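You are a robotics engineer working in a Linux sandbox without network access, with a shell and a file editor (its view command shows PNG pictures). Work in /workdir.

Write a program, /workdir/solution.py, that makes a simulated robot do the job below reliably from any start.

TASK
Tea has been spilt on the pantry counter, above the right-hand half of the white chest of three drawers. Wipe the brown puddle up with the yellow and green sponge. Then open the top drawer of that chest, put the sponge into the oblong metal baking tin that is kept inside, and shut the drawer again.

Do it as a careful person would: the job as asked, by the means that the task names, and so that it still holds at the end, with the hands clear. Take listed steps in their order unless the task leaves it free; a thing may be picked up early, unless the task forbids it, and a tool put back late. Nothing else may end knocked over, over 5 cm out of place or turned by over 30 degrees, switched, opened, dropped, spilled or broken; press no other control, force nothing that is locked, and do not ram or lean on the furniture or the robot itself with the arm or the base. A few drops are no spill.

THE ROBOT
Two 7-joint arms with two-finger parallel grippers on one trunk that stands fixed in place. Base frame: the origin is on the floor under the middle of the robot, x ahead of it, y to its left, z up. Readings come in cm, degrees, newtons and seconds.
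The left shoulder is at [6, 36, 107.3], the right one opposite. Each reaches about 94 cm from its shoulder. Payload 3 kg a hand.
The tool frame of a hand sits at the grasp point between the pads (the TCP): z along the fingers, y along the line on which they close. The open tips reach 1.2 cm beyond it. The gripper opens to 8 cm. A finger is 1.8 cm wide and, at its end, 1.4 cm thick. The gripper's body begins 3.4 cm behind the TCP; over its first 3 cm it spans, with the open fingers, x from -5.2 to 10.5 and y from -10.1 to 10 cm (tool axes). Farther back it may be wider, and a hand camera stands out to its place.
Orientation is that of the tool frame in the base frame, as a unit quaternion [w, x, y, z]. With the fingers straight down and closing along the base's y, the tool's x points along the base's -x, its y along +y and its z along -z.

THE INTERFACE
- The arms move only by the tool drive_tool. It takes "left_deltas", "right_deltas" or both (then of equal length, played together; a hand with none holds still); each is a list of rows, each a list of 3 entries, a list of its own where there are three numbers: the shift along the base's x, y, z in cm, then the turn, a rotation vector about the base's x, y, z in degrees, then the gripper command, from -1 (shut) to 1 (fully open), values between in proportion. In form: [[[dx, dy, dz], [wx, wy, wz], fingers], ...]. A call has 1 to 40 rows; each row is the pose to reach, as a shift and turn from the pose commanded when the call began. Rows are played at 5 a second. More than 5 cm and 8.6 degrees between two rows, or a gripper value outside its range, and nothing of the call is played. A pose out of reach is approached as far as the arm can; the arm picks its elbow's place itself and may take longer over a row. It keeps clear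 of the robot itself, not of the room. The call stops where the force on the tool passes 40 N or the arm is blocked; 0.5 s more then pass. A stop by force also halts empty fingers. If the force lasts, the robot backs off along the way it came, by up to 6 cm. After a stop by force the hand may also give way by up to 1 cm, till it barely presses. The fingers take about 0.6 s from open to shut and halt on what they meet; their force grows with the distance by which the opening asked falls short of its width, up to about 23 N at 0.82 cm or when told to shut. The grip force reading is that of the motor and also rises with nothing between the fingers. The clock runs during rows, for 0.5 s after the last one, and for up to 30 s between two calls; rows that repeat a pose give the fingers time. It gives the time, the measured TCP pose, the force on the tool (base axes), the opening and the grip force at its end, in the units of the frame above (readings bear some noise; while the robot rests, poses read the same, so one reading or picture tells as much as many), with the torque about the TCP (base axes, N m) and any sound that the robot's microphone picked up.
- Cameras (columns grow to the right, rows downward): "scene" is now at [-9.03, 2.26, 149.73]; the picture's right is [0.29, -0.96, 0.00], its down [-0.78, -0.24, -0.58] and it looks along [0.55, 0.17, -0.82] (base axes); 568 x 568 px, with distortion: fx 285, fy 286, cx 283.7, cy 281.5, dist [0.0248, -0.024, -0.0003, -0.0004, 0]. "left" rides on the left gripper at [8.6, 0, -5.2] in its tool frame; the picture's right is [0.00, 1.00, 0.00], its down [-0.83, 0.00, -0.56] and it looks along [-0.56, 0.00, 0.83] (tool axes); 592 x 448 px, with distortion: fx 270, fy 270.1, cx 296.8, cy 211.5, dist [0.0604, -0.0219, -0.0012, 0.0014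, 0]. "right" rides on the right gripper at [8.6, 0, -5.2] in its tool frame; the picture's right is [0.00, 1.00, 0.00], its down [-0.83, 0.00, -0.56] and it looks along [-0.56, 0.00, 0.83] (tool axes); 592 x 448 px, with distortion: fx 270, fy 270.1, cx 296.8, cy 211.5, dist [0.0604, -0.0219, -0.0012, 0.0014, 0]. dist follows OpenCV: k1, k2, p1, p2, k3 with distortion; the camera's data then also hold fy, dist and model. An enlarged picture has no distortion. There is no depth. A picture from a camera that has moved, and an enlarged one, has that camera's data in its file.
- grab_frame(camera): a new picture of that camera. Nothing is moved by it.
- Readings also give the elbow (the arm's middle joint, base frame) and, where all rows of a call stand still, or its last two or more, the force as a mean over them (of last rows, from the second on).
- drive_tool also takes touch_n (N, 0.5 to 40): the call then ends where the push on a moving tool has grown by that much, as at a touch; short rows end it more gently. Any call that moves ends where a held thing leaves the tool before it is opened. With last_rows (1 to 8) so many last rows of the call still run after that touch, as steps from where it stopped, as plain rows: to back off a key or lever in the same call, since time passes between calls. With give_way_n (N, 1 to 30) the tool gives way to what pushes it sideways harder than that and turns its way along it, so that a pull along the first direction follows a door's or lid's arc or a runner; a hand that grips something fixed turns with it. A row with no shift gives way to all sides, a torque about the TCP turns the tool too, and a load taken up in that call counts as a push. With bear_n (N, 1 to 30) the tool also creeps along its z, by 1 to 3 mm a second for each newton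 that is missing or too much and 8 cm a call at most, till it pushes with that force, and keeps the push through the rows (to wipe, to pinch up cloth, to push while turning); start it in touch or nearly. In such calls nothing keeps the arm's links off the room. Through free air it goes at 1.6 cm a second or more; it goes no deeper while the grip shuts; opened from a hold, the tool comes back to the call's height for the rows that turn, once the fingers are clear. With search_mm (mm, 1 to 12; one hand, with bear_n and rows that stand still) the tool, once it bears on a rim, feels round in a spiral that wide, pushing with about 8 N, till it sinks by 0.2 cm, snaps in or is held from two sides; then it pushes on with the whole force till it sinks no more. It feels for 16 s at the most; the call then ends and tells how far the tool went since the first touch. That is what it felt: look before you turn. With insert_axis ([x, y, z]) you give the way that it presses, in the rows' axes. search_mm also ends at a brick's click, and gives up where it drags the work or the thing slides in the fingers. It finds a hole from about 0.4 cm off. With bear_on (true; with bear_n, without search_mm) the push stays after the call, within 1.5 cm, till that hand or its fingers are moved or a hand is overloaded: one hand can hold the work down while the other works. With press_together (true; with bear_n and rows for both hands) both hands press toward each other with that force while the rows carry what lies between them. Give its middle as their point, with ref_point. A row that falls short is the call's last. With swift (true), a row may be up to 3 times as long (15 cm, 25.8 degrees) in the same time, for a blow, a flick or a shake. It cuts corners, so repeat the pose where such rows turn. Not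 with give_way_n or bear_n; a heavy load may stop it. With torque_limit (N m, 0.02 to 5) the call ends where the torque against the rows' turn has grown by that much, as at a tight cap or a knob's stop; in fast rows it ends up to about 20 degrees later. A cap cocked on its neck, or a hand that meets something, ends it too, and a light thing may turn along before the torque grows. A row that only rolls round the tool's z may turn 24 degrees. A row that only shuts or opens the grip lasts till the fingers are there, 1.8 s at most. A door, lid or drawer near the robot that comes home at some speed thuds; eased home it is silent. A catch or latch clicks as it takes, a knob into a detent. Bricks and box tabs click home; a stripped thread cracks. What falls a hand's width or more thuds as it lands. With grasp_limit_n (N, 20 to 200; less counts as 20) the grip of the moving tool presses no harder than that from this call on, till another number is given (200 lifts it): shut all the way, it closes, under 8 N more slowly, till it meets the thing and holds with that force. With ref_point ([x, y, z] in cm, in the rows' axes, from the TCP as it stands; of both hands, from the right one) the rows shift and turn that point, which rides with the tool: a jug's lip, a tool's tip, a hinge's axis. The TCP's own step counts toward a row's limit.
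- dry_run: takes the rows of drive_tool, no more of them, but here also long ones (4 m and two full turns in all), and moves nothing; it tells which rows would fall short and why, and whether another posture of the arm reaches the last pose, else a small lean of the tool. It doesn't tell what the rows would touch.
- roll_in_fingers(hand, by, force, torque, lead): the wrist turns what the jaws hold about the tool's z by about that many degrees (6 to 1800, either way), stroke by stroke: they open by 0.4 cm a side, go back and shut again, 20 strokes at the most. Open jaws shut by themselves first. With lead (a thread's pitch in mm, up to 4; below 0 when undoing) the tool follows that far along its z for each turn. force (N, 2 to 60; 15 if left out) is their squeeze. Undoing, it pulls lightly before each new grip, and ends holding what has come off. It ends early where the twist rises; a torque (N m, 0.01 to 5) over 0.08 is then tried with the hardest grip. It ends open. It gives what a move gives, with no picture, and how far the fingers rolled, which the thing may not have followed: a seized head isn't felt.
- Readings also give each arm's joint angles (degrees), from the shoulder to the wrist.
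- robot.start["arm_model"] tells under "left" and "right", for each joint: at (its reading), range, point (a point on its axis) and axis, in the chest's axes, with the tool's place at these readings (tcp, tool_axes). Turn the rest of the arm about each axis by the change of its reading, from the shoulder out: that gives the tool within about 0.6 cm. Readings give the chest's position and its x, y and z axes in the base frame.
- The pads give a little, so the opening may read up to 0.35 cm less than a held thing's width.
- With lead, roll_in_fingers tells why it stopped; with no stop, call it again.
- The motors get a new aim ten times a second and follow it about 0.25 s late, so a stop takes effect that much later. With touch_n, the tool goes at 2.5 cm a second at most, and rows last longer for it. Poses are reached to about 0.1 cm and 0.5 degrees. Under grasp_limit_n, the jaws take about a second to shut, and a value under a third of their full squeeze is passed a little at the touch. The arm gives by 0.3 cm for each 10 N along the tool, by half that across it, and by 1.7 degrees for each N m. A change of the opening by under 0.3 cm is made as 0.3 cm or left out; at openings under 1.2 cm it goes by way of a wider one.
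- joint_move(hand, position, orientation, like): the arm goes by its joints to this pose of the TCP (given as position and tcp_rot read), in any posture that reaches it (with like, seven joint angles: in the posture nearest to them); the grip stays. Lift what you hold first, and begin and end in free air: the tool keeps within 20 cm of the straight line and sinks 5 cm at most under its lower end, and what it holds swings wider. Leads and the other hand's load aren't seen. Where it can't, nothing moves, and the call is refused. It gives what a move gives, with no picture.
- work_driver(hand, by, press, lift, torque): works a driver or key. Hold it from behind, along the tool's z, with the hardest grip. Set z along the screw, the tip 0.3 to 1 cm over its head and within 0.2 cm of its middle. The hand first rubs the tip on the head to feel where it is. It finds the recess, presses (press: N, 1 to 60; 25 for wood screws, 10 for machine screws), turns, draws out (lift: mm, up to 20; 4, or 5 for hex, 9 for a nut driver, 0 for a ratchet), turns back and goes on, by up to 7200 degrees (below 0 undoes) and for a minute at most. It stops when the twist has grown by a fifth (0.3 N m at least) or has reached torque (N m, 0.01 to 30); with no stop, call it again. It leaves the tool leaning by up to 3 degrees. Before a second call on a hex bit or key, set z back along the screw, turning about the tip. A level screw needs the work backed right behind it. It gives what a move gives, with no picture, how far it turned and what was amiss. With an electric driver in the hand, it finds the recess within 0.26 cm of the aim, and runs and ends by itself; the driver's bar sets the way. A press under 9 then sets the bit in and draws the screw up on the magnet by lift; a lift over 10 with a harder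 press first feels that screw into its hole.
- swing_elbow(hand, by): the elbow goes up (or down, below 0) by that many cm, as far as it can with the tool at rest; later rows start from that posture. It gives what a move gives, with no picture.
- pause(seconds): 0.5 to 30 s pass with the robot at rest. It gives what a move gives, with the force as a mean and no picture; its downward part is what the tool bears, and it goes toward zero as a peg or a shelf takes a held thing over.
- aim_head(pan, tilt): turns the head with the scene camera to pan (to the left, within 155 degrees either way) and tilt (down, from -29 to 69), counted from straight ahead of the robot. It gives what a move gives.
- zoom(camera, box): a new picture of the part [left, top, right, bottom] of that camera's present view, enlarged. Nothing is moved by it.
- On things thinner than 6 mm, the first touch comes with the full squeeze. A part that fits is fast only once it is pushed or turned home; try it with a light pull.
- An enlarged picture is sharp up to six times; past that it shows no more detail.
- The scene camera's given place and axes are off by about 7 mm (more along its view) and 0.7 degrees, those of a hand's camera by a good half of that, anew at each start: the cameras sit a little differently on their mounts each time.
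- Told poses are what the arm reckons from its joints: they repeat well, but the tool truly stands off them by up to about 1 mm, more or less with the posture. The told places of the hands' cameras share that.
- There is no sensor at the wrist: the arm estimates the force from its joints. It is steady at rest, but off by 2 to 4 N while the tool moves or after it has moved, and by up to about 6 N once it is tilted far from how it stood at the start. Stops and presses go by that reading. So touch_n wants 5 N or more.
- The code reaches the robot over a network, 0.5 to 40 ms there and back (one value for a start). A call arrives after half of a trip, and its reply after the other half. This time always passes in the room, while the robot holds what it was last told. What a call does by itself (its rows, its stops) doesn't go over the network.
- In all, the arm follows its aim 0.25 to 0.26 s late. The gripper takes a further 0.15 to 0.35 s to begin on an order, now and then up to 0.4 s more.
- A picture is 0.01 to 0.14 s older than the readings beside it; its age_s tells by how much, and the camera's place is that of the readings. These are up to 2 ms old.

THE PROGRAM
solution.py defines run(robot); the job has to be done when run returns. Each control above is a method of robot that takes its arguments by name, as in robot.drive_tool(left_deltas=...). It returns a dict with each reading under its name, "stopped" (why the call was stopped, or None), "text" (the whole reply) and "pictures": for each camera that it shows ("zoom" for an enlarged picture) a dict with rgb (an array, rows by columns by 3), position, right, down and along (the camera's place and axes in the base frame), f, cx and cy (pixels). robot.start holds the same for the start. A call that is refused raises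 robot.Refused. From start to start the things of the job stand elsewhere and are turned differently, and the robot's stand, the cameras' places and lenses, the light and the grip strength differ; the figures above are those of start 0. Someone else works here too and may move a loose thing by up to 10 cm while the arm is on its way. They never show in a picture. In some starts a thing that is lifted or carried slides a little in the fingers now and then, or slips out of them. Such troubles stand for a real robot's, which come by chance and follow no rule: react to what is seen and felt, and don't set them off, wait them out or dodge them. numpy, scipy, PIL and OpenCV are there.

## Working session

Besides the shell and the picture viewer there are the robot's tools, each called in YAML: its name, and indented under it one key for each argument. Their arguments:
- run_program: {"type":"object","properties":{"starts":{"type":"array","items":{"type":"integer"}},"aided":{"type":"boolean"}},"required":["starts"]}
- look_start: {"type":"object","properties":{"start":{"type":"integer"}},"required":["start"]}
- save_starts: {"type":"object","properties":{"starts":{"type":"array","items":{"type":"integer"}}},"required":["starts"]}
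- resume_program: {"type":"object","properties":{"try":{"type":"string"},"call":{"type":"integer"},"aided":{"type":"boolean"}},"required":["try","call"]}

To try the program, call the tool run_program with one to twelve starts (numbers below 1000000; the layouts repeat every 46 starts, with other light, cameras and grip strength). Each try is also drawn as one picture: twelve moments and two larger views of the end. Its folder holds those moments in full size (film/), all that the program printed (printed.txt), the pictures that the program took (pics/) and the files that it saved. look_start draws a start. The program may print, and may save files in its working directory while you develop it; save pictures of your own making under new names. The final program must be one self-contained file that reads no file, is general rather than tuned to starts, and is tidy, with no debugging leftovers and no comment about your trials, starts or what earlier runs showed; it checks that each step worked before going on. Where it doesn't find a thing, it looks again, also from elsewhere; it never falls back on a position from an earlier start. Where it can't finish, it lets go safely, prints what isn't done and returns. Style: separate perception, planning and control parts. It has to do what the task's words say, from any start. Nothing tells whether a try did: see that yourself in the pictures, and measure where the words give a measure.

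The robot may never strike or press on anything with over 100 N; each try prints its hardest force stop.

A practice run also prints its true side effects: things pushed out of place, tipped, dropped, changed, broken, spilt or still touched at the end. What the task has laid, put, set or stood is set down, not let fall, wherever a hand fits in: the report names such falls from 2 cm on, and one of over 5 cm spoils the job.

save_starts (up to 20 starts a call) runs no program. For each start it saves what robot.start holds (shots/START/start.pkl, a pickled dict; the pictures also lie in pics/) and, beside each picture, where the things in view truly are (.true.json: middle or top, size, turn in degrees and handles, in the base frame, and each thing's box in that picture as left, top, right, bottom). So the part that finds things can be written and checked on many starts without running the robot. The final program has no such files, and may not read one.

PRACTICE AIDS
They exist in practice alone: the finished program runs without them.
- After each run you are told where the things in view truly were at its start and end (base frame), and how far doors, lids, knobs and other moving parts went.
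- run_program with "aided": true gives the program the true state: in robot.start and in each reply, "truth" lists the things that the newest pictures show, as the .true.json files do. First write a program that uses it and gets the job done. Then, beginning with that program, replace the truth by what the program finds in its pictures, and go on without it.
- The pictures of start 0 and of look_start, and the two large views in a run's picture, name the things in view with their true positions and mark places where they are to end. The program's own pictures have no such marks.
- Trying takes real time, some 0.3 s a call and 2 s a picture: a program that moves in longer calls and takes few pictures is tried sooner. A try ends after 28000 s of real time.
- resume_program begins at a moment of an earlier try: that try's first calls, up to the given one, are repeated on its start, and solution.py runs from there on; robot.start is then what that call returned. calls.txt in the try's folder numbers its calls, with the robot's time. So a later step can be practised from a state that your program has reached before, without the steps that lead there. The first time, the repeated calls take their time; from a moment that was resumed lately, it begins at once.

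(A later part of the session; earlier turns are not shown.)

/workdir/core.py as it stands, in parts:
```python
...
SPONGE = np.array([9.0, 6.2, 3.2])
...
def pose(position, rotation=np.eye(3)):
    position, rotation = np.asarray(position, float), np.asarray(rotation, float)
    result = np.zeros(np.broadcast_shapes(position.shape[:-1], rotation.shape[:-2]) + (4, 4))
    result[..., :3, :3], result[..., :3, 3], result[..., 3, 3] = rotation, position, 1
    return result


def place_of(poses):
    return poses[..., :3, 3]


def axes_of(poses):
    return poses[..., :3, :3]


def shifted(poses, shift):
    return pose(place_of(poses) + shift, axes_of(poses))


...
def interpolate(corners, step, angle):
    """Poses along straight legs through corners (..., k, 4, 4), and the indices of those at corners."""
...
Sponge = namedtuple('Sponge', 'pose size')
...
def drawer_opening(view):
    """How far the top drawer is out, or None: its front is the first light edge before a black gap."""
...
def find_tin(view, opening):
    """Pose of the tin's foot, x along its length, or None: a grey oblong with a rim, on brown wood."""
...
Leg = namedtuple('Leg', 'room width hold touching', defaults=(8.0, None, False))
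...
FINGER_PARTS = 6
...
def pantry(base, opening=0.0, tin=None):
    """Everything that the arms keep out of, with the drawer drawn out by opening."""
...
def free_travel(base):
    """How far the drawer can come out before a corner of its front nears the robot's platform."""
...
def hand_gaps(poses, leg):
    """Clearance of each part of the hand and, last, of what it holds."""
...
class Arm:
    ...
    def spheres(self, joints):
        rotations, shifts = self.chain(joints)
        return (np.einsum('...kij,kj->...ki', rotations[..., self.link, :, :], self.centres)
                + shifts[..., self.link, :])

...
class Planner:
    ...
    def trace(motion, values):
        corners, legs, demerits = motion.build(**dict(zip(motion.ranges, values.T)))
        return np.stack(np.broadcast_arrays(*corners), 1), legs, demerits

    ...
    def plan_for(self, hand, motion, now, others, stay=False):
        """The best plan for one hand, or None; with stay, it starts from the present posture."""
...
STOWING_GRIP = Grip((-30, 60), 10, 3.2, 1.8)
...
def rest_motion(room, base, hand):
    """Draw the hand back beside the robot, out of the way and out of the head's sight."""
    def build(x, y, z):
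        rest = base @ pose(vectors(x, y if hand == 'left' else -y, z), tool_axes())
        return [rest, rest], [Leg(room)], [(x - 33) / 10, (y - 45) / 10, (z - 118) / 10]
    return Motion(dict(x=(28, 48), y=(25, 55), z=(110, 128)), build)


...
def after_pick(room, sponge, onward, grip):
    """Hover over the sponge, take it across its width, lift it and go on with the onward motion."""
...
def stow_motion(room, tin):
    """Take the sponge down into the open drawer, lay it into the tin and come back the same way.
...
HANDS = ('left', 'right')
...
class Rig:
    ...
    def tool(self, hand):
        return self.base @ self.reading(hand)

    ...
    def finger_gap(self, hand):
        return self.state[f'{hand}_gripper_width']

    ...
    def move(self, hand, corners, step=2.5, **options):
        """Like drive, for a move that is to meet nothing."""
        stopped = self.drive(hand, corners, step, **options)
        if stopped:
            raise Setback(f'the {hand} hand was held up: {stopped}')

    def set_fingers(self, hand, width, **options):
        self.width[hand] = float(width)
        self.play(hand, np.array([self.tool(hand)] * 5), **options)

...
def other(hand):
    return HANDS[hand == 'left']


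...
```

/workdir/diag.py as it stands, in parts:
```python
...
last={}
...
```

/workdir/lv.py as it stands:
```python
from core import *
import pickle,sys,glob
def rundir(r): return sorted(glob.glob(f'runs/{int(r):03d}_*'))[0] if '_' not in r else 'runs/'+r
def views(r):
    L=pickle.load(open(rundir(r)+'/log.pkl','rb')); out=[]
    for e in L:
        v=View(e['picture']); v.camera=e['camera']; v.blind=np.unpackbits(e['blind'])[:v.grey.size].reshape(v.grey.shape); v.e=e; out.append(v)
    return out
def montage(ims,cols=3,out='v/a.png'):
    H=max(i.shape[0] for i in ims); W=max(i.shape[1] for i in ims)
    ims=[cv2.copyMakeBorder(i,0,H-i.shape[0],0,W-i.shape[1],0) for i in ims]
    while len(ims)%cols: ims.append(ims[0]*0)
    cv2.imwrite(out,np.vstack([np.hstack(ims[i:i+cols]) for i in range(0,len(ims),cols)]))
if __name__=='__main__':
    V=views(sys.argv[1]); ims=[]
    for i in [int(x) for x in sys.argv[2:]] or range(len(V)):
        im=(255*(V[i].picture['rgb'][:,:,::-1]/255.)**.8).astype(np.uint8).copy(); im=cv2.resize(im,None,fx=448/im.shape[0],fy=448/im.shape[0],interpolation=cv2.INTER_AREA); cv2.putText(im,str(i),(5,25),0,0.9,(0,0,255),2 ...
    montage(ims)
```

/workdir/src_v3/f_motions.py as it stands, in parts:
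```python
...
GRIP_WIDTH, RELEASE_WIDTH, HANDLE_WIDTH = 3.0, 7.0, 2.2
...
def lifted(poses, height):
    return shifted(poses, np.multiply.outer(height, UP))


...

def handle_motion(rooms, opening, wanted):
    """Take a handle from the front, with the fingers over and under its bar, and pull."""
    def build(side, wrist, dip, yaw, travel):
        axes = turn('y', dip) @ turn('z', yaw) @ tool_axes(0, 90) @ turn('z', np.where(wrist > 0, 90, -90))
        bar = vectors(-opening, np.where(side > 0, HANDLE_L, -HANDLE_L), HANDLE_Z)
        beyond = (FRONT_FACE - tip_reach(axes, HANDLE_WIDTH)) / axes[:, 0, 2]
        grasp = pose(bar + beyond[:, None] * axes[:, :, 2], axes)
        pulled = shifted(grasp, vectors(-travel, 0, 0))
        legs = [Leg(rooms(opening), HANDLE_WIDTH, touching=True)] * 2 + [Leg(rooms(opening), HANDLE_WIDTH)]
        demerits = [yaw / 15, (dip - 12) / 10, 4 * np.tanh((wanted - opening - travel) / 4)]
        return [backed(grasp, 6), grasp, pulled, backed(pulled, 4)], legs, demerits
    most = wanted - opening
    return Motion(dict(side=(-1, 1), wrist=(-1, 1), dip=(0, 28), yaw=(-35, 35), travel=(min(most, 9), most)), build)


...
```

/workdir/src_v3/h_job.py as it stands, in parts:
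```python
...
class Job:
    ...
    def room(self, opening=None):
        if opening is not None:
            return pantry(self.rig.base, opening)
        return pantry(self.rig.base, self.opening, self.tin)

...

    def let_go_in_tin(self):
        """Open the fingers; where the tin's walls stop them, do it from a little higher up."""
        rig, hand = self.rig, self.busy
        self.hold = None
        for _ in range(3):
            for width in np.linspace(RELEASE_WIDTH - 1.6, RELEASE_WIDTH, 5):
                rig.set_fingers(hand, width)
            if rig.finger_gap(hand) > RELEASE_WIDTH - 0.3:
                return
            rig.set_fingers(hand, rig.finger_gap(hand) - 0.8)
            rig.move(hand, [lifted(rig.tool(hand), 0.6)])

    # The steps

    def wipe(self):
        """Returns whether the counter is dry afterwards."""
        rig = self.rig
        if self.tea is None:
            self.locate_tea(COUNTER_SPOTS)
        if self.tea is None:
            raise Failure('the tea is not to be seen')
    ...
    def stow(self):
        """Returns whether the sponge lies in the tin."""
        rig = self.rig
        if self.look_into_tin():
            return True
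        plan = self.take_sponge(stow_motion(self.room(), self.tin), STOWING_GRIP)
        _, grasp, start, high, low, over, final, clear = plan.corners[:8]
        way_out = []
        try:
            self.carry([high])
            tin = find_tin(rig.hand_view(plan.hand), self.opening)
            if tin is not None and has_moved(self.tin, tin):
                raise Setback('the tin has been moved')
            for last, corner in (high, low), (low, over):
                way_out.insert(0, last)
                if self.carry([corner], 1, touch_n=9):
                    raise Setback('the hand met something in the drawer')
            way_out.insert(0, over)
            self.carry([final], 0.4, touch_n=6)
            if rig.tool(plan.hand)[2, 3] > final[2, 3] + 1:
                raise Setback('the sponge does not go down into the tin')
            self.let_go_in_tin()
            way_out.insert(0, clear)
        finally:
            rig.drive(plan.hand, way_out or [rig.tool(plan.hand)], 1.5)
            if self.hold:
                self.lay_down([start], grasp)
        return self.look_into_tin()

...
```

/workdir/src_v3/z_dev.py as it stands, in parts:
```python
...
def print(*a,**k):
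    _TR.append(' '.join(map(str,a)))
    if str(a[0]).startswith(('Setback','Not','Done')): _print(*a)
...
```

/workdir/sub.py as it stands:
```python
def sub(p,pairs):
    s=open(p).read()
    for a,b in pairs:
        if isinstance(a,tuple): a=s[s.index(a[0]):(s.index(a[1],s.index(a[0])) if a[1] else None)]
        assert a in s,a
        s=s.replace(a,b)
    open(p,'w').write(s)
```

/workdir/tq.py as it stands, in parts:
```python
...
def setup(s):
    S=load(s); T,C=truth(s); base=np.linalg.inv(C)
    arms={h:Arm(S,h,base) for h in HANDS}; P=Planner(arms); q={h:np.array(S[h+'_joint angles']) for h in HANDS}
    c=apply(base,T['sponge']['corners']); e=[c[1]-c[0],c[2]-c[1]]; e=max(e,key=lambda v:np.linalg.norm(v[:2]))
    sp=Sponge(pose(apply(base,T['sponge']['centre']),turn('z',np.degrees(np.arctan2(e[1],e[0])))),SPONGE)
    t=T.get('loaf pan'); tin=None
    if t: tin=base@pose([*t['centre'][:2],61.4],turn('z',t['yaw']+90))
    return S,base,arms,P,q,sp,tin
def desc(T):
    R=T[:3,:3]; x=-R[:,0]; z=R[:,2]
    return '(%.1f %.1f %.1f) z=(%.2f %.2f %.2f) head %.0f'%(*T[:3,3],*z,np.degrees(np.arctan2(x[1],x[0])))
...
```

```bash
cd /workdir && cut -c1-210 runs/007_start16/printed.txt | tail -22; echo; grep -h "touch_n': 34\|touch_n': 10}\|opening" runs/023_start13/trace.txt runs/023_start29/trace.txt runs/023_start4/trace.txt | sed -E 's/ q\[[^]]*\]//' | cut -c1-200
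```

```text
1.5 left [ 35  35 122] -> [34.99, 34.99, 122.0] F [2.4, 4.2, 3.2] w 8.0 0.1 q [-2.2, -48.7, 2.7, 138.5, 1.9, 90.0, -0.3] elbow [-12.29, 34.91, 134.3] None {}
[  74.   71.  -37.   92. -152.   32.  -76.]
like [ 50.  11.  -3. 109. -37.  70.   4.]
3.3 right [ 53.1   0.2 106.3] -> [53.12, 0.3, 106.21] F [2.7, -0.2, -1.3] w 8.0 0.2 q [47.9, 11.0, -0.6, 108.4, -37.7, 70.0, 4.7] elbow [15.51, -25.61, 136.71] None {}
like [ 62.  18. -11. 116. -74.  64. -35.]
4.9 right [ 55.2   2.1 100.3] -> [55.18, 2.05, 100.22] F [4.6, -1.2, -1.8] w 8.0 0.1 q [60.1, 18.3, -9.1, 116.0, -74.8, 64.4, -34.6] elbow [15.9, -21.32, 134.7] None {}
like [  71.   39.  -23.  113. -113.   52.  -56.]
6.5 right [58.8  6.4 87.3] -> [58.8, 6.41, 87.31] F [3.2, -3.1, -0.1] w 8.0 0.0 q [69.5, 38.9, -22.2, 112.6, -113.6, 52.5, -55.8] elbow [18.0, -13.01, 127.11] None {}
like [  79.   60.  -36.  109. -153.   40.  -77.]
8.1 right [57.4  4.1 72.7] -> [57.46, 4.08, 72.64] F [2.6, -3.2, 1.8] w 8.0 0.1 q [78.4, 59.4, -35.2, 109.3, -153.1, 39.7, -77.3] elbow [16.78, -6.98, 117.6] None {}
10.4 right [60.   5.2 71.6] -> [60.03, 5.2, 71.61] F [2.3, -4.0, 1.1] w 3.99 0.0 q [75.2, 63.1, -34.4, 102.5, -152.7, 38.0, -78.0] elbow [18.5, -7.0, 115.62] None {}
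12.6 right [63.6  6.8 70.1] -> [63.59, 6.73, 70.13] F [2.3, -3.5, 2.6] w 3.99 0.0 q [70.2, 68.3, -33.5, 91.6, -152.6, 33.5, -79.4] elbow [21.11, -7.48, 112.61] None {}
14.9 right [63.6  6.7 70.1] -> [63.61, 6.78, 70.23] F [3.7, -3.0, 5.2] w 1.09 24.0 q [70.3, 68.3, -33.6, 91.6, -152.5, 33.6, -79.6] elbow [21.11, -7.48, 112.61] None {'left_mean force': [1.26, 1.09, 2.96], 'rig
17.0 right [60.8  4.  70.2] -> [60.96, 4.14, 70.24] F [8.4, 1.1, 2.2] w 1.09 24.0 q [73.2, 64.9, -33.7, 101.2, -154.3, 39.0, -76.9] elbow [19.5, -7.09, 114.5] None {}
[ -3.57088924 -20.34346209  70.24      ]
19.1 right [58.1  1.3 70.2] -> [58.17, 1.34, 70.24] F [9.5, -0.4, 2.2] w 1.09 24.4 q [75.9, 61.9, -33.9, 110.2, -155.3, 44.1, -74.8] elbow [18.0, -7.01, 116.1] None {}
[ -7.52361615 -20.35053316  70.24      ]
21.2 right [55.3 -1.5 70.2] -> [55.34, -1.5, 70.23] F [9.7, 0.5, 2.6] w 1.09 24.1 q [78.3, 59.4, -33.9, 118.4, -155.6, 48.9, -73.1] elbow [16.71, -6.9, 117.5] None {}
[-11.5329116  -20.35760423  70.23      ]
23.9 right [52.5 -4.3 70.2] -> [52.38, -4.49, 70.43] F [4.6, -4.6, 1.0] w 0.0 18.9 q [80.5, 56.9, -33.8, 126.5, -155.5, 53.8, -71.2] elbow [15.49, -6.89, 118.79] stopped in row 5 (right hand): the held thing le
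[-15.74019695 -20.37881743  70.43      ]

  #28 53s l (6.7 -12.7 90.0|0.52 0.06 -0.85|6) w3.2/10.3 F[1, 0, 5] {'touch_n': 10} 
  #47 109s l (-21.4 -20.4 70.1|0.97 -0.08 -0.24|-94) w1.0/42.0 F[10, -4, -1] {'touch_n': 34} 
  #48 110s l (-22.0 -20.4 70.1|0.97 -0.08 -0.24|-95) w1.0/42.3 F[9, -6, 0] {'touch_n': 10} 
  opening 22.70000000000002
  #110 276s r (-0.7 -9.2 75.9|0.70 0.05 -0.71|4) w0.0/32.7 F[-9, 3, -1] {'touch_n': 34} 
  opening -0.09999999999999831
  #22 42s r (8.3 -11.8 90.2|0.54 -0.06 -0.84|-7) w3.2/9.1 F[0, -2, 4] {'touch_n': 10} 
  #43 102s r (-25.8 -20.3 69.9|0.97 0.05 -0.22|-87) w0.0/22.1 F[13, -4, -8] {'touch_n': 34} 
  #44 103s r (-26.3 -20.3 69.9|0.97 0.05 -0.22|-87) w0.0/22.0 F[14, -4, -4] {'touch_n': 10} 
  opening 27.600000000000026
  #89 225s l (-1.1 -16.2 75.7|0.67 -0.01 -0.74|-2) w0.0/21.1 F[-16, 4, 0] {'touch_n': 34} 
  opening -0.1999999999999984
  #24 48s r (7.9 -11.9 90.1|0.47 -0.03 -0.88|-4) w3.3/10.1 F[-2, 1, 7] {'touch_n': 10} 
  #46 108s r (-20.4 -20.1 70.0|0.97 0.08 -0.23|-85) w0.0/23.3 F[12, 4, 0] {'touch_n': 34} 
  #47 109s r (-20.7 -20.1 70.0|0.97 0.09 -0.23|-85) w0.0/23.6 F[13, 7, 0] {'touch_n': 10} 
  opening 22.00000000000002
  #86 212s r (-0.8 -11.8 76.1|0.72 0.08 -0.69|6) w0.0/22.4 F[-13, 1, 1] {'touch_n': 34} 
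  opening -0.09999999999999831
```

```bash
cd /workdir && export OMP_NUM_THREADS=1 && python3 - <<'E'
from lv import *
import re
for r,fin in (('023_start19',(-3.6,-25.2,70.2)),('023_start29',(-1.4,-24.1,68.6)),('023_start13',(2.3,-23.7,70.6)),('023_start4',None),('023_start28',None),('023_start14',None)):
    V=views(r); v=[w for w in V if w.e['caller']=='stow'][-1]; T=v.e['tools'][v.e['hand']]
    if fin is None:
        l=[x for x in open('runs/'+r+'/trace.txt') if 'w7.0' in x][0]; fin=[float(x) for x in re.search(r'\(([^|]*)\|',l).group(1).split()]
    T=pose(fin,axes_of(T)); w=[w for w in V if w.e['caller']=='views' and place_of(w.camera)[0]<-19][0]
    o=drawer_opening(w); tin=find_tin(w,o); room=pantry(v.e['base'],o,tin)
    print(r,'closing',T[:3,1].round(2),[(wd,hand_gaps(T[None,None],Leg(room,wd))[0,0,:6].round(1).tolist()) for wd in (7,8)])
E
```

```text
023_start19 closing [-0.47 -0.86  0.19] [(7, [2.5, 0.6, 3.5, 1.3, 3.4, 1.9]), (8, [2.5, 0.3, 3.1, 1.3, 3.0, 1.9])]
023_start29 closing [ 0.36  0.91 -0.21] [(7, [0.1, 0.9, 0.0, 2.3, 0.8, 3.1]), (8, [-0.4, 0.9, 0.0, 2.3, 0.8, 3.1])]
023_start13 closing [ 0.11  0.98 -0.18] [(7, [0.8, 2.7, 2.0, 3.9, 2.6, 4.0]), (8, [0.8, 2.7, 2.0, 3.9, 2.6, 3.5])]
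023_start4 closing [-0.03  1.   -0.05] [(7, [0.3, 0.1, 0.1, 0.5, 0.6, 1.2]), (8, [-0.2, -0.4, -0.1, 0.5, 0.6, 1.2])]
023_start28 closing [-0.11  0.98 -0.15] [(7, [0.1, 0.3, 0.1, 1.7, 0.9, 2.5]), (8, [-0.4, 0.2, 0.1, 1.7, 0.9, 2.5])]
023_start14 closing [0.01 1.   0.07] [(7, [-1.6, -1.7, -1.7, -1.8, -2.1, -2.1]), (8, [-1.6, -1.7, -1.7, -1.8, -2.1, -2.1])]
```

```bash
cd /workdir && export OMP_NUM_THREADS=1 && cat > sb.py <<'E'
from diag import *
import multiprocessing as mp, io, contextlib
def one(s):
    S,base,arms,P,q,sp,tin=setup(s); W=free_travel(base); room=pantry(base); out=''
    for h in HANDS: q[h]=P.plan_for(h,rest_motion(room,base,h),q[h],arms[other[h]].spheres(q[other[h]])).joints
    tin=shifted(tin,[-W,0,0]); r=pantry(base,W,tin)
    m=after_pick(r,Sponge(pose([8,-6.5,89.1]),SPONGE),stow_motion(r,tin),STOWING_GRIP)
    for h in HANDS:
        o=arms[other[h]].spheres(q[other[h]]); t=time.time(); p=P.plan_for(h,m,q[h],o)
        v=dict(zip(m.ranges,last['v'][0])); c,legs,_=P.trace(m,last['v']); sp=c[0,6]@legs[1].hold.pose[0]
        out+='%2d %-5s %s %5.0f lean %3.0f along %4.1f q%d skew %3.0f nose %3.0f bank %3.0f drop %.1f fall %.1f %s %.0fs\n'%(s,h,'ok ' if p else 'NO ',(last['d']**2).sum(),v['lean'],v['along'],round(v['quarter']),v['skew'],np.degrees(np.arcsin(abs(sp[2,0]))),v['bank'],v['drop'],sp[2,3]-63.4,desc(c[0,6]),time.time()-t)
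    return out
if __name__=='__main__':
    with mp.Pool(2) as p: print(''.join(p.map(one,[int(x) for x in sys.argv[1:]],1)))
E
time python3 sb.py 4 6 13 19 20 24 28 29
```

```text
 4 left  ok     73 lean  14 along  1.0 q0 skew   7 nose  18 bank  -0 drop 2.0 fall 3.3 (2.2 -21.8 67.7) z=(0.53 -0.05 -0.85) head -5 10s
 4 right ok     57 lean  21 along -3.0 q0 skew   7 nose  10 bank   0 drop 1.9 fall 2.7 (-0.5 -21.2 67.3) z=(0.19 -0.01 -0.98) head -6 9s
 6 left  ok     73 lean -13 along  2.9 q2 skew  -2 nose  13 bank  17 drop 1.9 fall 3.7 (-7.6 -23.6 68.7) z=(0.02 -0.29 -0.96) head -175 9s
 6 right ok     35 lean  26 along -3.2 q0 skew   6 nose  32 bank -14 drop 0.0 fall 2.7 (-5.3 -23.6 68.3) z=(-0.04 -0.23 -0.97) head 17 9s
13 left  NO    468 lean  -3 along  2.6 q0 skew  -8 nose  49 bank -13 drop 0.0 fall 3.3 (2.5 -24.2 69.3) z=(0.69 -0.26 -0.68) head -4 10s
13 right ok     85 lean -15 along  3.2 q0 skew  19 nose  60 bank -35 drop 0.0 fall 3.8 (1.8 -24.1 70.3) z=(0.73 -0.29 -0.61) head 10 11s
19 left  ok     57 lean -28 along  3.2 q2 skew  -5 nose  61 bank -27 drop 0.0 fall 3.7 (-3.5 -25.0 70.4) z=(0.42 -0.45 -0.79) head -21 10s
19 right NO     92 lean  32 along -3.2 q2 skew   5 nose  27 bank -32 drop 1.4 fall 4.5 (-3.8 -25.4 69.9) z=(0.18 -0.44 -0.88) head 21 9s
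20 left  ok     63 lean  33 along -3.0 q3 skew   1 nose   5 bank  14 drop 1.3 fall 2.4 (-5.0 -23.7 67.1) z=(0.31 -0.39 -0.87) head -84 11s
20 right NO     99 lean  15 along -3.2 q0 skew   7 nose  21 bank -31 drop 1.9 fall 4.7 (-5.8 -26.2 69.9) z=(0.12 -0.48 -0.87) head 28 9s
24 left  ok     51 lean  42 along -3.2 q2 skew  -1 nose  42 bank -17 drop 0.2 fall 3.5 (-5.0 -21.9 69.7) z=(0.05 -0.21 -0.98) head 20 10s
24 right ok     41 lean  35 along -3.2 q2 skew   7 nose  25 bank -12 drop 0.6 fall 2.9 (-3.5 -22.9 68.3) z=(0.23 -0.11 -0.97) head 23 10s
28 left  ok     34 lean  60 along -3.2 q2 skew  -1 nose  45 bank  -5 drop 0.0 fall 2.9 (-2.2 -19.6 69.2) z=(0.26 -0.08 -0.96) head -1 10s
28 right ok     17 lean  25 along -2.7 q2 skew   0 nose  18 bank  -0 drop 0.7 fall 2.0 (-3.9 -20.6 67.3) z=(0.12 -0.01 -0.99) head -5 9s
29 left  ok     39 lean -20 along  3.2 q0 skew  -0 nose  48 bank  -7 drop 0.0 fall 3.1 (-1.8 -22.9 69.4) z=(0.45 -0.16 -0.88) head -9 10s
29 right ok     52 lean  51 along -3.1 q0 skew  -2 nose  38 bank -26 drop 0.1 fall 3.4 (-3.0 -24.1 69.1) z=(0.23 -0.31 -0.92) head 12 10s

real	1m21.147s
user	2m36.889s
sys	0m1.432s
```

```bash
cd /workdir && export OMP_NUM_THREADS=1 && python3 - <<'E'
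from sub import sub
sub('src/f_motions.py',[('def handle_motion','''def widest_release(room, corners):
    """How far the fingers can open on the way through the corners without nearing anything."""
    poses, _ = interpolate(np.array(corners), 0.5, 5)
    widths = np.linspace(RELEASE_WIDTH, 8, 4)
    gaps = np.array([hand_gaps(poses[None], Leg(room, width))[..., :FINGER_PARTS].min() for width in widths])
    return widths[gaps >= min(gaps[0], 0.3)].max()


def handle_motion''')])
sub('src/h_job.py',[(('    def let_go_in_tin','    # The steps'),'''    def let_go_in_tin(self, clear, over):
        """Open the fingers gently, and wider as they rise, so that they take nothing with them."""
        rig, hand = self.rig, self.busy
        self.hold = None
        for _ in range(3):
            for width in np.linspace(RELEASE_WIDTH - 1.6, RELEASE_WIDTH, 5):
                rig.set_fingers(hand, width)
            if rig.finger_gap(hand) > RELEASE_WIDTH - 0.3:
                break
            rig.set_fingers(hand, rig.finger_gap(hand) - 0.8)
            rig.move(hand, [lifted(rig.tool(hand), 0.6)])
        for stop in np.linspace(rig.tool(hand), clear, 4):
            rig.move(hand, [stop], 0.5)
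            rig.set_fingers(hand, widest_release(self.room(), [stop, clear, over]))

'''),("            self.let_go_in_tin()\n            way_out.insert(0, clear)\n","            self.let_go_in_tin(clear, over)\n")])
E
python3 build.py dev
```

```text
(no output)
```

run_program:
  starts: [5,17,18,21,22,23,65,75]
  aided: true

```text
start 5: the program ran to its end; ended at 263 s after 109 calls; force stops 0; side effects: none; picture: runs/024_start5/film.png
truly, at the start (base frame, cm): sponge middle [69.8, 18.0, 89.1]; top pantry drawer middle [74.5, 25.3, 67.0], slid to 0.0 (shut 0.0, open 29.6); loaf pan middle [96.4, 16.1, 64.4], turned -135.0 degrees; black tea box middle [57.9, 41.7, 90.3], turned -130.0 degrees; wooden tray middle [63.1, 44.0, 90.4], turned -135.0 degrees; lemon tea box middle [65.5, 49.3, 90.3], turned -133.0 degrees; chai tea box middle [51.2, 48.4, 90.3], turned -136.0 degrees; mint tea box middle [58.8, 56.0, 90.3], turned -139.0 degrees; kettle switch middle [82.8, 27.2, 91.3], turned to 0.0 degrees (shut 0.0, open 14.0); kettle lid middle [93.3, 24.0, 109.0], turned to -0.0 degrees (shut 0.0, open 82.0); kettle plug middle [91.9, 48.1, 103.0], turned -45.0 degrees; kettle middle [91.3, 22.0, 98.9], turned -135.0 degrees; kettle cord middle [94.9, 34.7, 89.7]; kettle base middle [93.5, 24.3, 88.6], turned -135.0 degrees
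truly, at the end (base frame, cm): sponge middle [94.4, 18.2, 63.4]; top pantry drawer middle [74.5, 25.3, 67.0], slid to 0.0 (shut 0.0, open 29.6); loaf pan middle [96.4, 16.1, 64.4], turned -135.0 degrees; chai tea box middle [51.2, 48.4, 90.3], turned -136.0 degrees; black tea box middle [57.9, 41.7, 90.3], turned -130.0 degrees; wooden tray middle [63.1, 44.0, 90.4], turned -135.0 degrees; mint tea box middle [58.8, 56.0, 90.3], turned -139.0 degrees; lemon tea box middle [65.5, 49.3, 90.3], turned -133.0 degrees; microwave timer dial middle [68.1, -61.9, 101.2], turned to 0.0 degrees (shut 0.0, open 180.0)
truly, parts that move: top pantry drawer slides from 0 (shut) to 296 (open) mm: 0 at the start, 0 to 290.7 on the way, 0 at the end; kettle switch turns from 0 (shut) to 14 (open) degrees: 0 at the start, 0 to 0 on the way, 0 at the end; kettle lid turns from 0 (shut) to 82 (open) degrees: -0 at the start, -0 to -0 on the way, -0 at the end; microwave stop button slides from 0 (shut) to 3 (open) mm: -0 at the start, -0 to -0 on the way, -0 at the end; microwave start button slides from 0 (shut) to 3 (open) mm: -0 at the start, -0 to -0 on the way, -0 at the end; microwave door turns from 0 (shut) to 95 (open) degrees: 0 at the start, 0 to 0 on the way, 0 at the end; microwave timer dial turns from 0 (shut) to 180 (open) degrees: 0 at the start, 0 to 0 on the way, 0 at the end; toaster cancel button slides from 0 (shut) to 2 (open) mm: -0 at the start, -0 to -0 on the way, -0 at the end
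Done.

start 17: the program ran to its end; ended at 293 s after 124 calls; force stops 0; side effects: none; picture: runs/024_start17/film.png
truly, at the start (base frame, cm): sponge middle [73.0, 16.8, 89.1]; top pantry drawer middle [74.5, 25.3, 67.0], slid to 0.0 (shut 0.0, open 29.6); loaf pan middle [96.4, 16.1, 64.4], turned -135.0 degrees; chai tea box middle [51.2, 48.4, 90.3], turned -136.0 degrees; black tea box middle [57.9, 41.7, 90.3], turned -130.0 degrees; wooden tray middle [63.1, 44.0, 90.4], turned -135.0 degrees; mint tea box middle [58.8, 56.0, 90.3], turned -139.0 degrees; lemon tea box middle [65.5, 49.3, 90.3], turned -133.0 degrees
truly, at the end (base frame, cm): sponge middle [94.0, 18.6, 63.4]; top pantry drawer middle [74.5, 25.3, 67.0], slid to 0.0 (shut 0.0, open 29.6); loaf pan middle [96.4, 16.1, 64.4], turned -135.0 degrees; chai tea box middle [51.2, 48.4, 90.3], turned -136.0 degrees; black tea box middle [57.9, 41.7, 90.3], turned -130.0 degrees; wooden tray middle [63.1, 44.0, 90.4], turned -135.0 degrees; mint tea box middle [58.8, 56.0, 90.3], turned -139.0 degrees; lemon tea box middle [65.5, 49.3, 90.3], turned -133.0 degrees; microwave timer dial middle [68.1, -61.9, 101.2], turned to 0.0 degrees (shut 0.0, open 180.0)
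truly, parts that move: top pantry drawer slides from 0 (shut) to 296 (open) mm: 0 at the start, 0 to 289 on the way, 0 at the end; microwave timer dial turns from 0 (shut) to 180 (open) degrees: 0 at the start, 0 to 0 on the way, 0 at the end; microwave door turns from 0 (shut) to 95 (open) degrees: 0 at the start, 0 to 0 on the way, 0 at the end; microwave stop button slides from 0 (shut) to 3 (open) mm: -0 at the start, -0 to -0 on the way, -0 at the end; microwave start button slides from 0 (shut) to 3 (open) mm: -0 at the start, -0 to -0 on the way, -0 at the end; kettle switch turns from 0 (shut) to 14 (open) degrees: 0 at the start, 0 to 0 on the way, 0 at the end; kettle lid turns from 0 (shut) to 82 (open) degrees: -0 at the start, -0 to -0 on the way, -0 at the end; rice cooker cook button slides from 0 (shut) to 3 (open) mm: -0 at the start, -0 to -0 on the way, -0 at the end
Done.

start 18: the program ran to its end; ended at 249 s after 108 calls; force stops 0; side effects: none; picture: runs/024_start18/film.png
truly, at the start (base frame, cm): sponge middle [72.5, 14.4, 89.1]; top pantry drawer middle [74.5, 25.2, 67.0], slid to 0.0 (shut 0.0, open 29.6); loaf pan middle [96.4, 16.1, 64.4], turned -135.0 degrees; black tea box middle [57.9, 41.6, 90.3], turned -130.0 degrees; chai tea box middle [51.2, 48.4, 90.3], turned -136.0 degrees; wooden tray middle [63.1, 44.0, 90.4], turned -135.0 degrees; lemon tea box middle [65.5, 49.3, 90.3], turned -133.0 degrees; mint tea box middle [58.8, 56.0, 90.3], turned -139.0 degrees; kettle switch middle [82.8, 27.2, 91.3], turned to 0.0 degrees (shut 0.0, open 14.0); kettle plug middle [91.9, 48.1, 103.0], turned -45.0 degrees; toaster browning dial middle [99.8, -27.1, 91.3], turned to 100.0 degrees (shut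 0.0, open 250.0); toaster cancel button middle [102.5, -21.7, 91.3], slid to -0.0 (shut 0.0, open 0.2); kettle lid middle [93.3, 24.0, 109.0], turned to -0.0 degrees (shut 0.0, open 82.0); microwave door middle [84.4, -48.3, 98.7], turned to 0.0 degrees (shut 0.0, open 95.0); kettle middle [91.3, 22.0, 98.9], turned -135.0 degrees; rice cooker cook button middle [107.2, 5.1, 100.0], slid to -0.0 (shut 0.0, open 0.3)
truly, at the end (base frame, cm): sponge middle [93.8, 18.3, 63.4]; top pantry drawer middle [74.5, 25.2, 67.0], slid to 0.0 (shut 0.0, open 29.6); loaf pan middle [96.4, 16.1, 64.4], turned -135.0 degrees; chai tea box middle [51.2, 48.4, 90.3], turned -136.0 degrees; black tea box middle [57.9, 41.6, 90.3], turned -130.0 degrees; wooden tray middle [63.1, 44.0, 90.4], turned -135.0 degrees; mint tea box middle [58.8, 56.0, 90.3], turned -139.0 degrees; microwave timer dial middle [68.1, -61.9, 101.2], turned to 0.0 degrees (shut 0.0, open 180.0); lemon tea box middle [65.5, 49.3, 90.3], turned -133.0 degrees; microwave start button middle [67.4, -63.7, 94.9], slid to -0.0 (shut 0.0, open 0.3)
truly, parts that move: top pantry drawer slides from 0 (shut) to 296 (open) mm: 0 at the start, 0 to 291.1 on the way, 0 at the end; kettle switch turns from 0 (shut) to 14 (open) degrees: 0 at the start, 0 to 0 on the way, 0 at the end; toaster browning dial turns from 0 (shut) to 250 (open) degrees: 100 at the start, 100 to 100 on the way, 100 at the end; toaster cancel button slides from 0 (shut) to 2 (open) mm: -0 at the start, -0 to -0 on the way, -0 at the end; kettle lid turns from 0 (shut) to 82 (open) degrees: -0 at the start, -0 to -0 on the way, -0 at the end; microwave door turns from 0 (shut) to 95 (open) degrees: 0 at the start, 0 to 0 on the way, 0 at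 the end; rice cooker cook button slides from 0 (shut) to 3 (open) mm: -0 at the start, -0 to -0 on the way, -0 at the end; microwave timer dial turns from 0 (shut) to 180 (open) degrees: 0 at the start, 0 to 0 on the way, 0 at the end
Done.

start 21: the program ran to its end; ended at 272 s after 124 calls; force stops 1, the hardest at 40 N; side effects: none; picture: runs/024_start21/film.png
truly, at the start (base frame, cm): sponge middle [57.9, -21.6, 89.1]; top pantry drawer middle [65.6, -19.9, 67.0], slid to 0.0 (shut 0.0, open 29.6); loaf pan middle [74.6, -41.8, 64.4], turned 180.0 degrees; black tea box middle [65.4, 3.5, 90.3], turned -175.0 degrees; rice cooker cook button middle [74.4, -57.2, 100.0], slid to -0.0 (shut 0.0, open 0.3); chai tea box middle [65.4, 13.0, 90.3], turned 179.0 degrees; toaster cancel button middle [52.1, -72.8, 91.3], slid to -0.0 (shut 0.0, open 0.2); kettle lid middle [78.0, -34.1, 109.0], turned to -0.0 degrees (shut 0.0, open 82.0); wooden tray middle [70.7, 1.5, 90.4], turned -180.0 degrees; toaster browning dial middle [46.4, -74.7, 91.3], turned to 100.0 degrees (shut 0.0, open 250.0); lemon tea box middle [76.2, 3.5, 90.3], turned -178.0 degrees; kettle middle [75.2, -34.0, 98.9], turned 180.0 degrees; rice cooker stop button middle [80.4, -56.5, 100.0], slid to -0.0 (shut 0.0, open 0.3); rice cooker lid middle [79.0, -69.9, 112.5], turned to -0.0 degrees (shut 0.0, open 88.0); toaster lever middle [53.3, -83.7, 100.1], slid to -0.0 (shut 0.0, open 7.6); mint tea box middle [76.2, 13.0, 90.3], turned 176.0 degrees
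truly, at the end (base frame, cm): sponge middle [74.3, -38.3, 63.4]; top pantry drawer middle [65.6, -19.9, 67.0], slid to 0.0 (shut 0.0, open 29.6); loaf pan middle [74.6, -41.8, 64.4], turned 180.0 degrees; microwave door middle [20.5, -78.8, 98.7], turned to 0.0 degrees (shut 0.0, open 95.0); toaster browning dial middle [46.4, -74.7, 91.3], turned to 100.0 degrees (shut 0.0, open 250.0); toaster cancel button middle [52.1, -72.8, 91.3], slid to -0.0 (shut 0.0, open 0.2)
truly, parts that move: top pantry drawer slides from 0 (shut) to 296 (open) mm: 0 at the start, 0 to 296 on the way, 0 at the end; rice cooker cook button slides from 0 (shut) to 3 (open) mm: -0 at the start, -0 to -0 on the way, -0 at the end; toaster cancel button slides from 0 (shut) to 2 (open) mm: -0 at the start, -0 to -0 on the way, -0 at the end; kettle lid turns from 0 (shut) to 82 (open) degrees: -0 at the start, -0 to -0 on the way, -0 at the end; toaster browning dial turns from 0 (shut) to 250 (open) degrees: 100 at the start, 100 to 100 on the way, 100 at the end; rice cooker stop button slides from 0 (shut) to 3 (open) mm: -0 at the start, -0 to -0 on the way, -0 at the end; rice cooker lid turns from 0 (shut) to 88 (open) degrees: -0 at the start, -0 to -0 on the way, -0 at the end; toaster lever slides from 0 (shut) to 76 (open) mm: -0 at the start, -0 to -0 on the way, -0 at the end
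Done.

start 22: the program ran to its end; ended at 267 s after 109 calls; force stops 0; side effects: none; picture: runs/024_start22/film.png
truly, at the start (base frame, cm): sponge middle [70.6, 15.1, 89.1]; top pantry drawer middle [74.5, 25.3, 67.0], slid to 0.0 (shut 0.0, open 29.6); loaf pan middle [96.4, 16.1, 64.4], turned -135.0 degrees; black tea box middle [57.9, 41.7, 90.3], turned -130.0 degrees; chai tea box middle [51.2, 48.4, 90.3], turned -136.0 degrees; wooden tray middle [63.1, 44.0, 90.4], turned -135.0 degrees; lemon tea box middle [65.5, 49.3, 90.3], turned -133.0 degrees; mint tea box middle [58.8, 56.0, 90.3], turned -139.0 degrees; microwave door middle [84.4, -48.3, 98.7], turned to 0.0 degrees (shut 0.0, open 95.0); kettle switch middle [82.8, 27.2, 91.3], turned to 0.0 degrees (shut 0.0, open 14.0); toaster browning dial middle [99.8, -27.1, 91.3], turned to 100.0 degrees (shut 0.0, open 250.0); toaster cancel button middle [102.5, -21.7, 91.3], slid to -0.0 (shut 0.0, open 0.2); kettle lid middle [93.3, 24.0, 109.0], turned to -0.0 degrees (shut 0.0, open 82.0); kettle plug middle [91.9, 48.1, 103.0], turned -45.0 degrees
truly, at the end (base frame, cm): sponge middle [94.2, 18.3, 63.4]; top pantry drawer middle [74.5, 25.3, 67.0], slid to 0.0 (shut 0.0, open 29.6); loaf pan middle [96.4, 16.1, 64.4], turned -135.0 degrees; chai tea box middle [51.2, 48.4, 90.3], turned -136.0 degrees; black tea box middle [57.9, 41.7, 90.3], turned -130.0 degrees; mint tea box middle [58.8, 56.0, 90.3], turned -139.0 degrees; wooden tray middle [63.1, 44.0, 90.4], turned -135.0 degrees; microwave timer dial middle [68.1, -61.9, 101.2], turned to 0.0 degrees (shut 0.0, open 180.0); lemon tea box middle [65.5, 49.3, 90.3], turned -133.0 degrees; microwave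 start button middle [67.4, -63.7, 94.9], slid to -0.0 (shut 0.0, open 0.3)
truly, parts that move: top pantry drawer slides from 0 (shut) to 296 (open) mm: 0 at the start, 0 to 290.7 on the way, 0 at the end; microwave door turns from 0 (shut) to 95 (open) degrees: 0 at the start, 0 to 0 on the way, 0 at the end; kettle switch turns from 0 (shut) to 14 (open) degrees: 0 at the start, 0 to 0 on the way, 0 at the end; toaster browning dial turns from 0 (shut) to 250 (open) degrees: 100 at the start, 100 to 100 on the way, 100 at the end; toaster cancel button slides from 0 (shut) to 2 (open) mm: -0 at the start, -0 to -0 on the way, -0 at the end; kettle lid turns from 0 (shut) to 82 (open) degrees: -0 at the start, -0 to -0 on the way, -0 at the end; microwave timer dial turns from 0 (shut) to 180 (open) degrees: 0 at the start, 0 to 0 on the way, 0 at the end; microwave start button slides from 0 (shut) to 3 (open) mm: -0 at the start, -0 to -0 on the way, -0 at the end
Done.

start 23: the program ran to its end; ended at 265 s after 115 calls; force stops 0; side effects: none; picture: runs/024_start23/film.png
truly, at the start (base frame, cm): sponge middle [63.6, 23.5, 89.1]; top pantry drawer middle [67.5, 32.3, 67.0], slid to 0.0 (shut 0.0, open 29.6); loaf pan middle [89.4, 23.2, 64.4], turned -135.0 degrees; black tea box middle [50.8, 48.7, 90.3], turned -130.0 degrees; chai tea box middle [44.1, 55.4, 90.3], turned -136.0 degrees; wooden tray middle [56.0, 51.1, 90.4], turned -135.0 degrees; lemon tea box middle [58.5, 56.4, 90.3], turned -133.0 degrees; mint tea box middle [51.7, 63.1, 90.3], turned -139.0 degrees; kettle switch middle [75.7, 34.2, 91.3], turned to 0.0 degrees (shut 0.0, open 14.0); microwave door middle [77.3, -41.2, 98.7], turned to 0.0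 degrees (shut 0.0, open 95.0); toaster browning dial middle [92.7, -20.0, 91.3], turned to 100.0 degrees (shut 0.0, open 250.0); kettle lid middle [86.3, 31.1, 109.0], turned to -0.0 degrees (shut 0.0, open 82.0); kettle middle [84.2, 29.1, 98.9], turned -135.0 degrees; toaster cancel button middle [95.4, -14.6, 91.3], slid to -0.0 (shut 0.0, open 0.2); green tea box middle [50.9, 41.9, 64.9], turned -46.0 degrees
truly, at the end (base frame, cm): sponge middle [89.2, 23.5, 63.4]; top pantry drawer middle [67.5, 32.3, 67.0], slid to 0.0 (shut 0.0, open 29.6); loaf pan middle [89.4, 23.2, 64.4], turned -135.0 degrees; chai tea box middle [44.1, 55.4, 90.3], turned -136.0 degrees; black tea box middle [50.8, 48.7, 90.3], turned -130.0 degrees; microwave timer dial middle [61.0, -54.8, 101.2], turned to 0.0 degrees (shut 0.0, open 180.0); microwave start button middle [60.3, -56.6, 94.9], slid to -0.0 (shut 0.0, open 0.3); wooden tray middle [56.0, 51.1, 90.4], turned -135.0 degrees; mint tea box middle [51.7, 63.1, 90.3], turned -139.0 degrees; microwave stop button middle [62.9, -54.0, 94.9], slid to -0.0 (shut 0.0, open 0.3); lemon tea box middle [58.5, 56.4, 90.3], turned -133.0 degrees; slotted wooden block middle [52.9, -72.7, 97.5], turned -139.0 degrees
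truly, parts that move: top pantry drawer slides from 0 (shut) to 296 (open) mm: 0 at the start, 0 to 225.4 on the way, 0 at the end; kettle switch turns from 0 (shut) to 14 (open) degrees: 0 at the start, 0 to 0 on the way, 0 at the end; microwave door turns from 0 (shut) to 95 (open) degrees: 0 at the start, 0 to 0 on the way, 0 at the end; toaster browning dial turns from 0 (shut) to 250 (open) degrees: 100 at the start, 100 to 100 on the way, 100 at the end; kettle lid turns from 0 (shut) to 82 (open) degrees: -0 at the start, -0 to -0 on the way, -0 at the end; toaster cancel button slides from 0 (shut) to 2 (open) mm: -0 at the start, -0 to -0 on the way, -0 at the end; microwave timer dial turns from 0 (shut) to 180 (open) degrees: 0 at the start, 0 to 0 on the way, 0 at the end; microwave start button slides from 0 (shut) to 3 (open) mm: -0 at the start, -0 to -0 on the way, -0 at the end
Done.

start 65: the program ran to its end; ended at 273 s after 114 calls; force stops 0; side effects: none; picture: runs/024_start65/film.png
truly, at the start (base frame, cm): sponge middle [70.6, 15.3, 89.1]; top pantry drawer middle [74.5, 25.2, 67.0], slid to 0.0 (shut 0.0, open 29.6); loaf pan middle [102.5, 16.1, 64.4], turned 134.0 degrees; black tea box middle [57.9, 41.6, 90.3], turned -130.0 degrees; chai tea box middle [51.2, 48.4, 90.3], turned -136.0 degrees; wooden tray middle [63.1, 44.0, 90.4], turned -135.0 degrees; lemon tea box middle [65.5, 49.3, 90.3], turned -133.0 degrees; mint tea box middle [58.8, 56.0, 90.3], turned -139.0 degrees; microwave door middle [84.4, -48.3, 98.7], turned to 0.0 degrees (shut 0.0, open 95.0); toaster browning dial middle [99.8, -27.1, 91.3], turned to 100.0 degrees (shut 0.0, open 250.0); toaster cancel button middle [102.5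, -21.7, 91.3], slid to -0.0 (shut 0.0, open 0.2)
truly, at the end (base frame, cm): sponge middle [101.2, 15.3, 65.1]; top pantry drawer middle [74.5, 25.2, 67.0], slid to 0.0 (shut 0.0, open 29.6); loaf pan middle [102.5, 16.1, 64.4], turned 134.0 degrees; chai tea box middle [51.2, 48.4, 90.3], turned -136.0 degrees; black tea box middle [57.9, 41.6, 90.3], turned -130.0 degrees; mint tea box middle [58.8, 56.0, 90.3], turned -139.0 degrees; wooden tray middle [63.1, 44.0, 90.4], turned -135.0 degrees; microwave timer dial middle [68.1, -61.9, 101.2], turned to 0.0 degrees (shut 0.0, open 180.0); lemon tea box middle [65.5, 49.3, 90.3], turned -133.0 degrees; microwave start button middle [67.4, -63.7, 94.9], slid to -0.0 (shut 0.0, open 0.3)
truly, parts that move: top pantry drawer slides from 0 (shut) to 296 (open) mm: 0 at the start, 0 to 291.3 on the way, 0 at the end; microwave door turns from 0 (shut) to 95 (open) degrees: 0 at the start, 0 to 0 on the way, 0 at the end; toaster browning dial turns from 0 (shut) to 250 (open) degrees: 100 at the start, 100 to 100 on the way, 100 at the end; toaster cancel button slides from 0 (shut) to 2 (open) mm: -0 at the start, -0 to -0 on the way, -0 at the end; microwave timer dial turns from 0 (shut) to 180 (open) degrees: 0 at the start, 0 to 0 on the way, 0 at the end; microwave start button slides from 0 (shut) to 3 (open) mm: -0 at the start, -0 to -0 on the way, -0 at the end; microwave stop button slides from 0 (shut) to 3 (open) mm: -0 at the start, -0 to -0 on the way, -0 at the end; kettle switch turns from 0 (shut) to 14 (open) degrees: 0 at the start, 0 to 0 on the way, 0 at the end
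Done.

start 75: the program ran to its end; ended at 239 s after 103 calls; force stops 0; side effects: none; picture: runs/024_start75/film.png
truly, at the start (base frame, cm): sponge middle [68.7, 19.2, 89.1]; top pantry drawer middle [71.0, 28.8, 67.0], slid to 0.0 (shut 0.0, open 29.6); loaf pan middle [97.7, 20.6, 64.4], turned -51.0 degrees; black tea box middle [54.4, 45.2, 90.3], turned -130.0 degrees; chai tea box middle [47.7, 51.9, 90.3], turned -136.0 degrees; wooden tray middle [59.5, 47.5, 90.4], turned -135.0 degrees; lemon tea box middle [62.0, 52.8, 90.3], turned -133.0 degrees; mint tea box middle [55.3, 59.5, 90.3], turned -139.0 degrees; kettle switch middle [79.3, 30.7, 91.3], turned to 0.0 degrees (shut 0.0, open 14.0); kettle lid middle [89.8, 27.5, 109.0], turned to -0.0 degrees (shut 0.0, open 82.0); kettle middle [87.8, 25.6, 98.9], turned -135.0 degrees; kettle plug middle [88.4, 51.6, 103.0], turned -45.0 degrees
truly, at the end (base frame, cm): sponge middle [93.8, 17.4, 63.4]; top pantry drawer middle [71.0, 28.8, 67.0], slid to 0.0 (shut 0.0, open 29.6); loaf pan middle [97.7, 20.6, 64.4], turned -51.0 degrees; chai tea box middle [47.7, 51.9, 90.3], turned -136.0 degrees; black tea box middle [54.4, 45.2, 90.3], turned -130.0 degrees; microwave timer dial middle [64.6, -58.3, 101.2], turned to 0.0 degrees (shut 0.0, open 180.0); wooden tray middle [59.5, 47.5, 90.4], turned -135.0 degrees; mint tea box middle [55.3, 59.5, 90.3], turned -139.0 degrees; lemon tea box middle [62.0, 52.8, 90.3], turned -133.0 degrees; microwave start button middle [63.8, -60.1, 94.9], slid to -0.0 (shut 0.0, open 0.3); microwave stop button middle [66.4, -57.5, 94.9], slid to -0.0 (shut 0.0, open 0.3)
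truly, parts that move: top pantry drawer slides from 0 (shut) to 296 (open) mm: 0 at the start, 0 to 273.2 on the way, 0 at the end; kettle switch turns from 0 (shut) to 14 (open) degrees: 0 at the start, 0 to 0 on the way, 0 at the end; kettle lid turns from 0 (shut) to 82 (open) degrees: -0 at the start, -0 to -0 on the way, -0 at the end; microwave timer dial turns from 0 (shut) to 180 (open) degrees: 0 at the start, 0 to 0 on the way, 0 at the end; microwave stop button slides from 0 (shut) to 3 (open) mm: -0 at the start, -0 to -0 on the way, -0 at the end; microwave start button slides from 0 (shut) to 3 (open) mm: -0 at the start, -0 to -0 on the way, -0 at the end; microwave door turns from 0 (shut) to 95 (open) degrees: 0 at the start, 0 to 0 on the way, 0 at the end; toaster browning dial turns from 0 (shut) to 250 (open) degrees: 100 at the start, 100 to 100 on the way, 100 at the end
Done.
```

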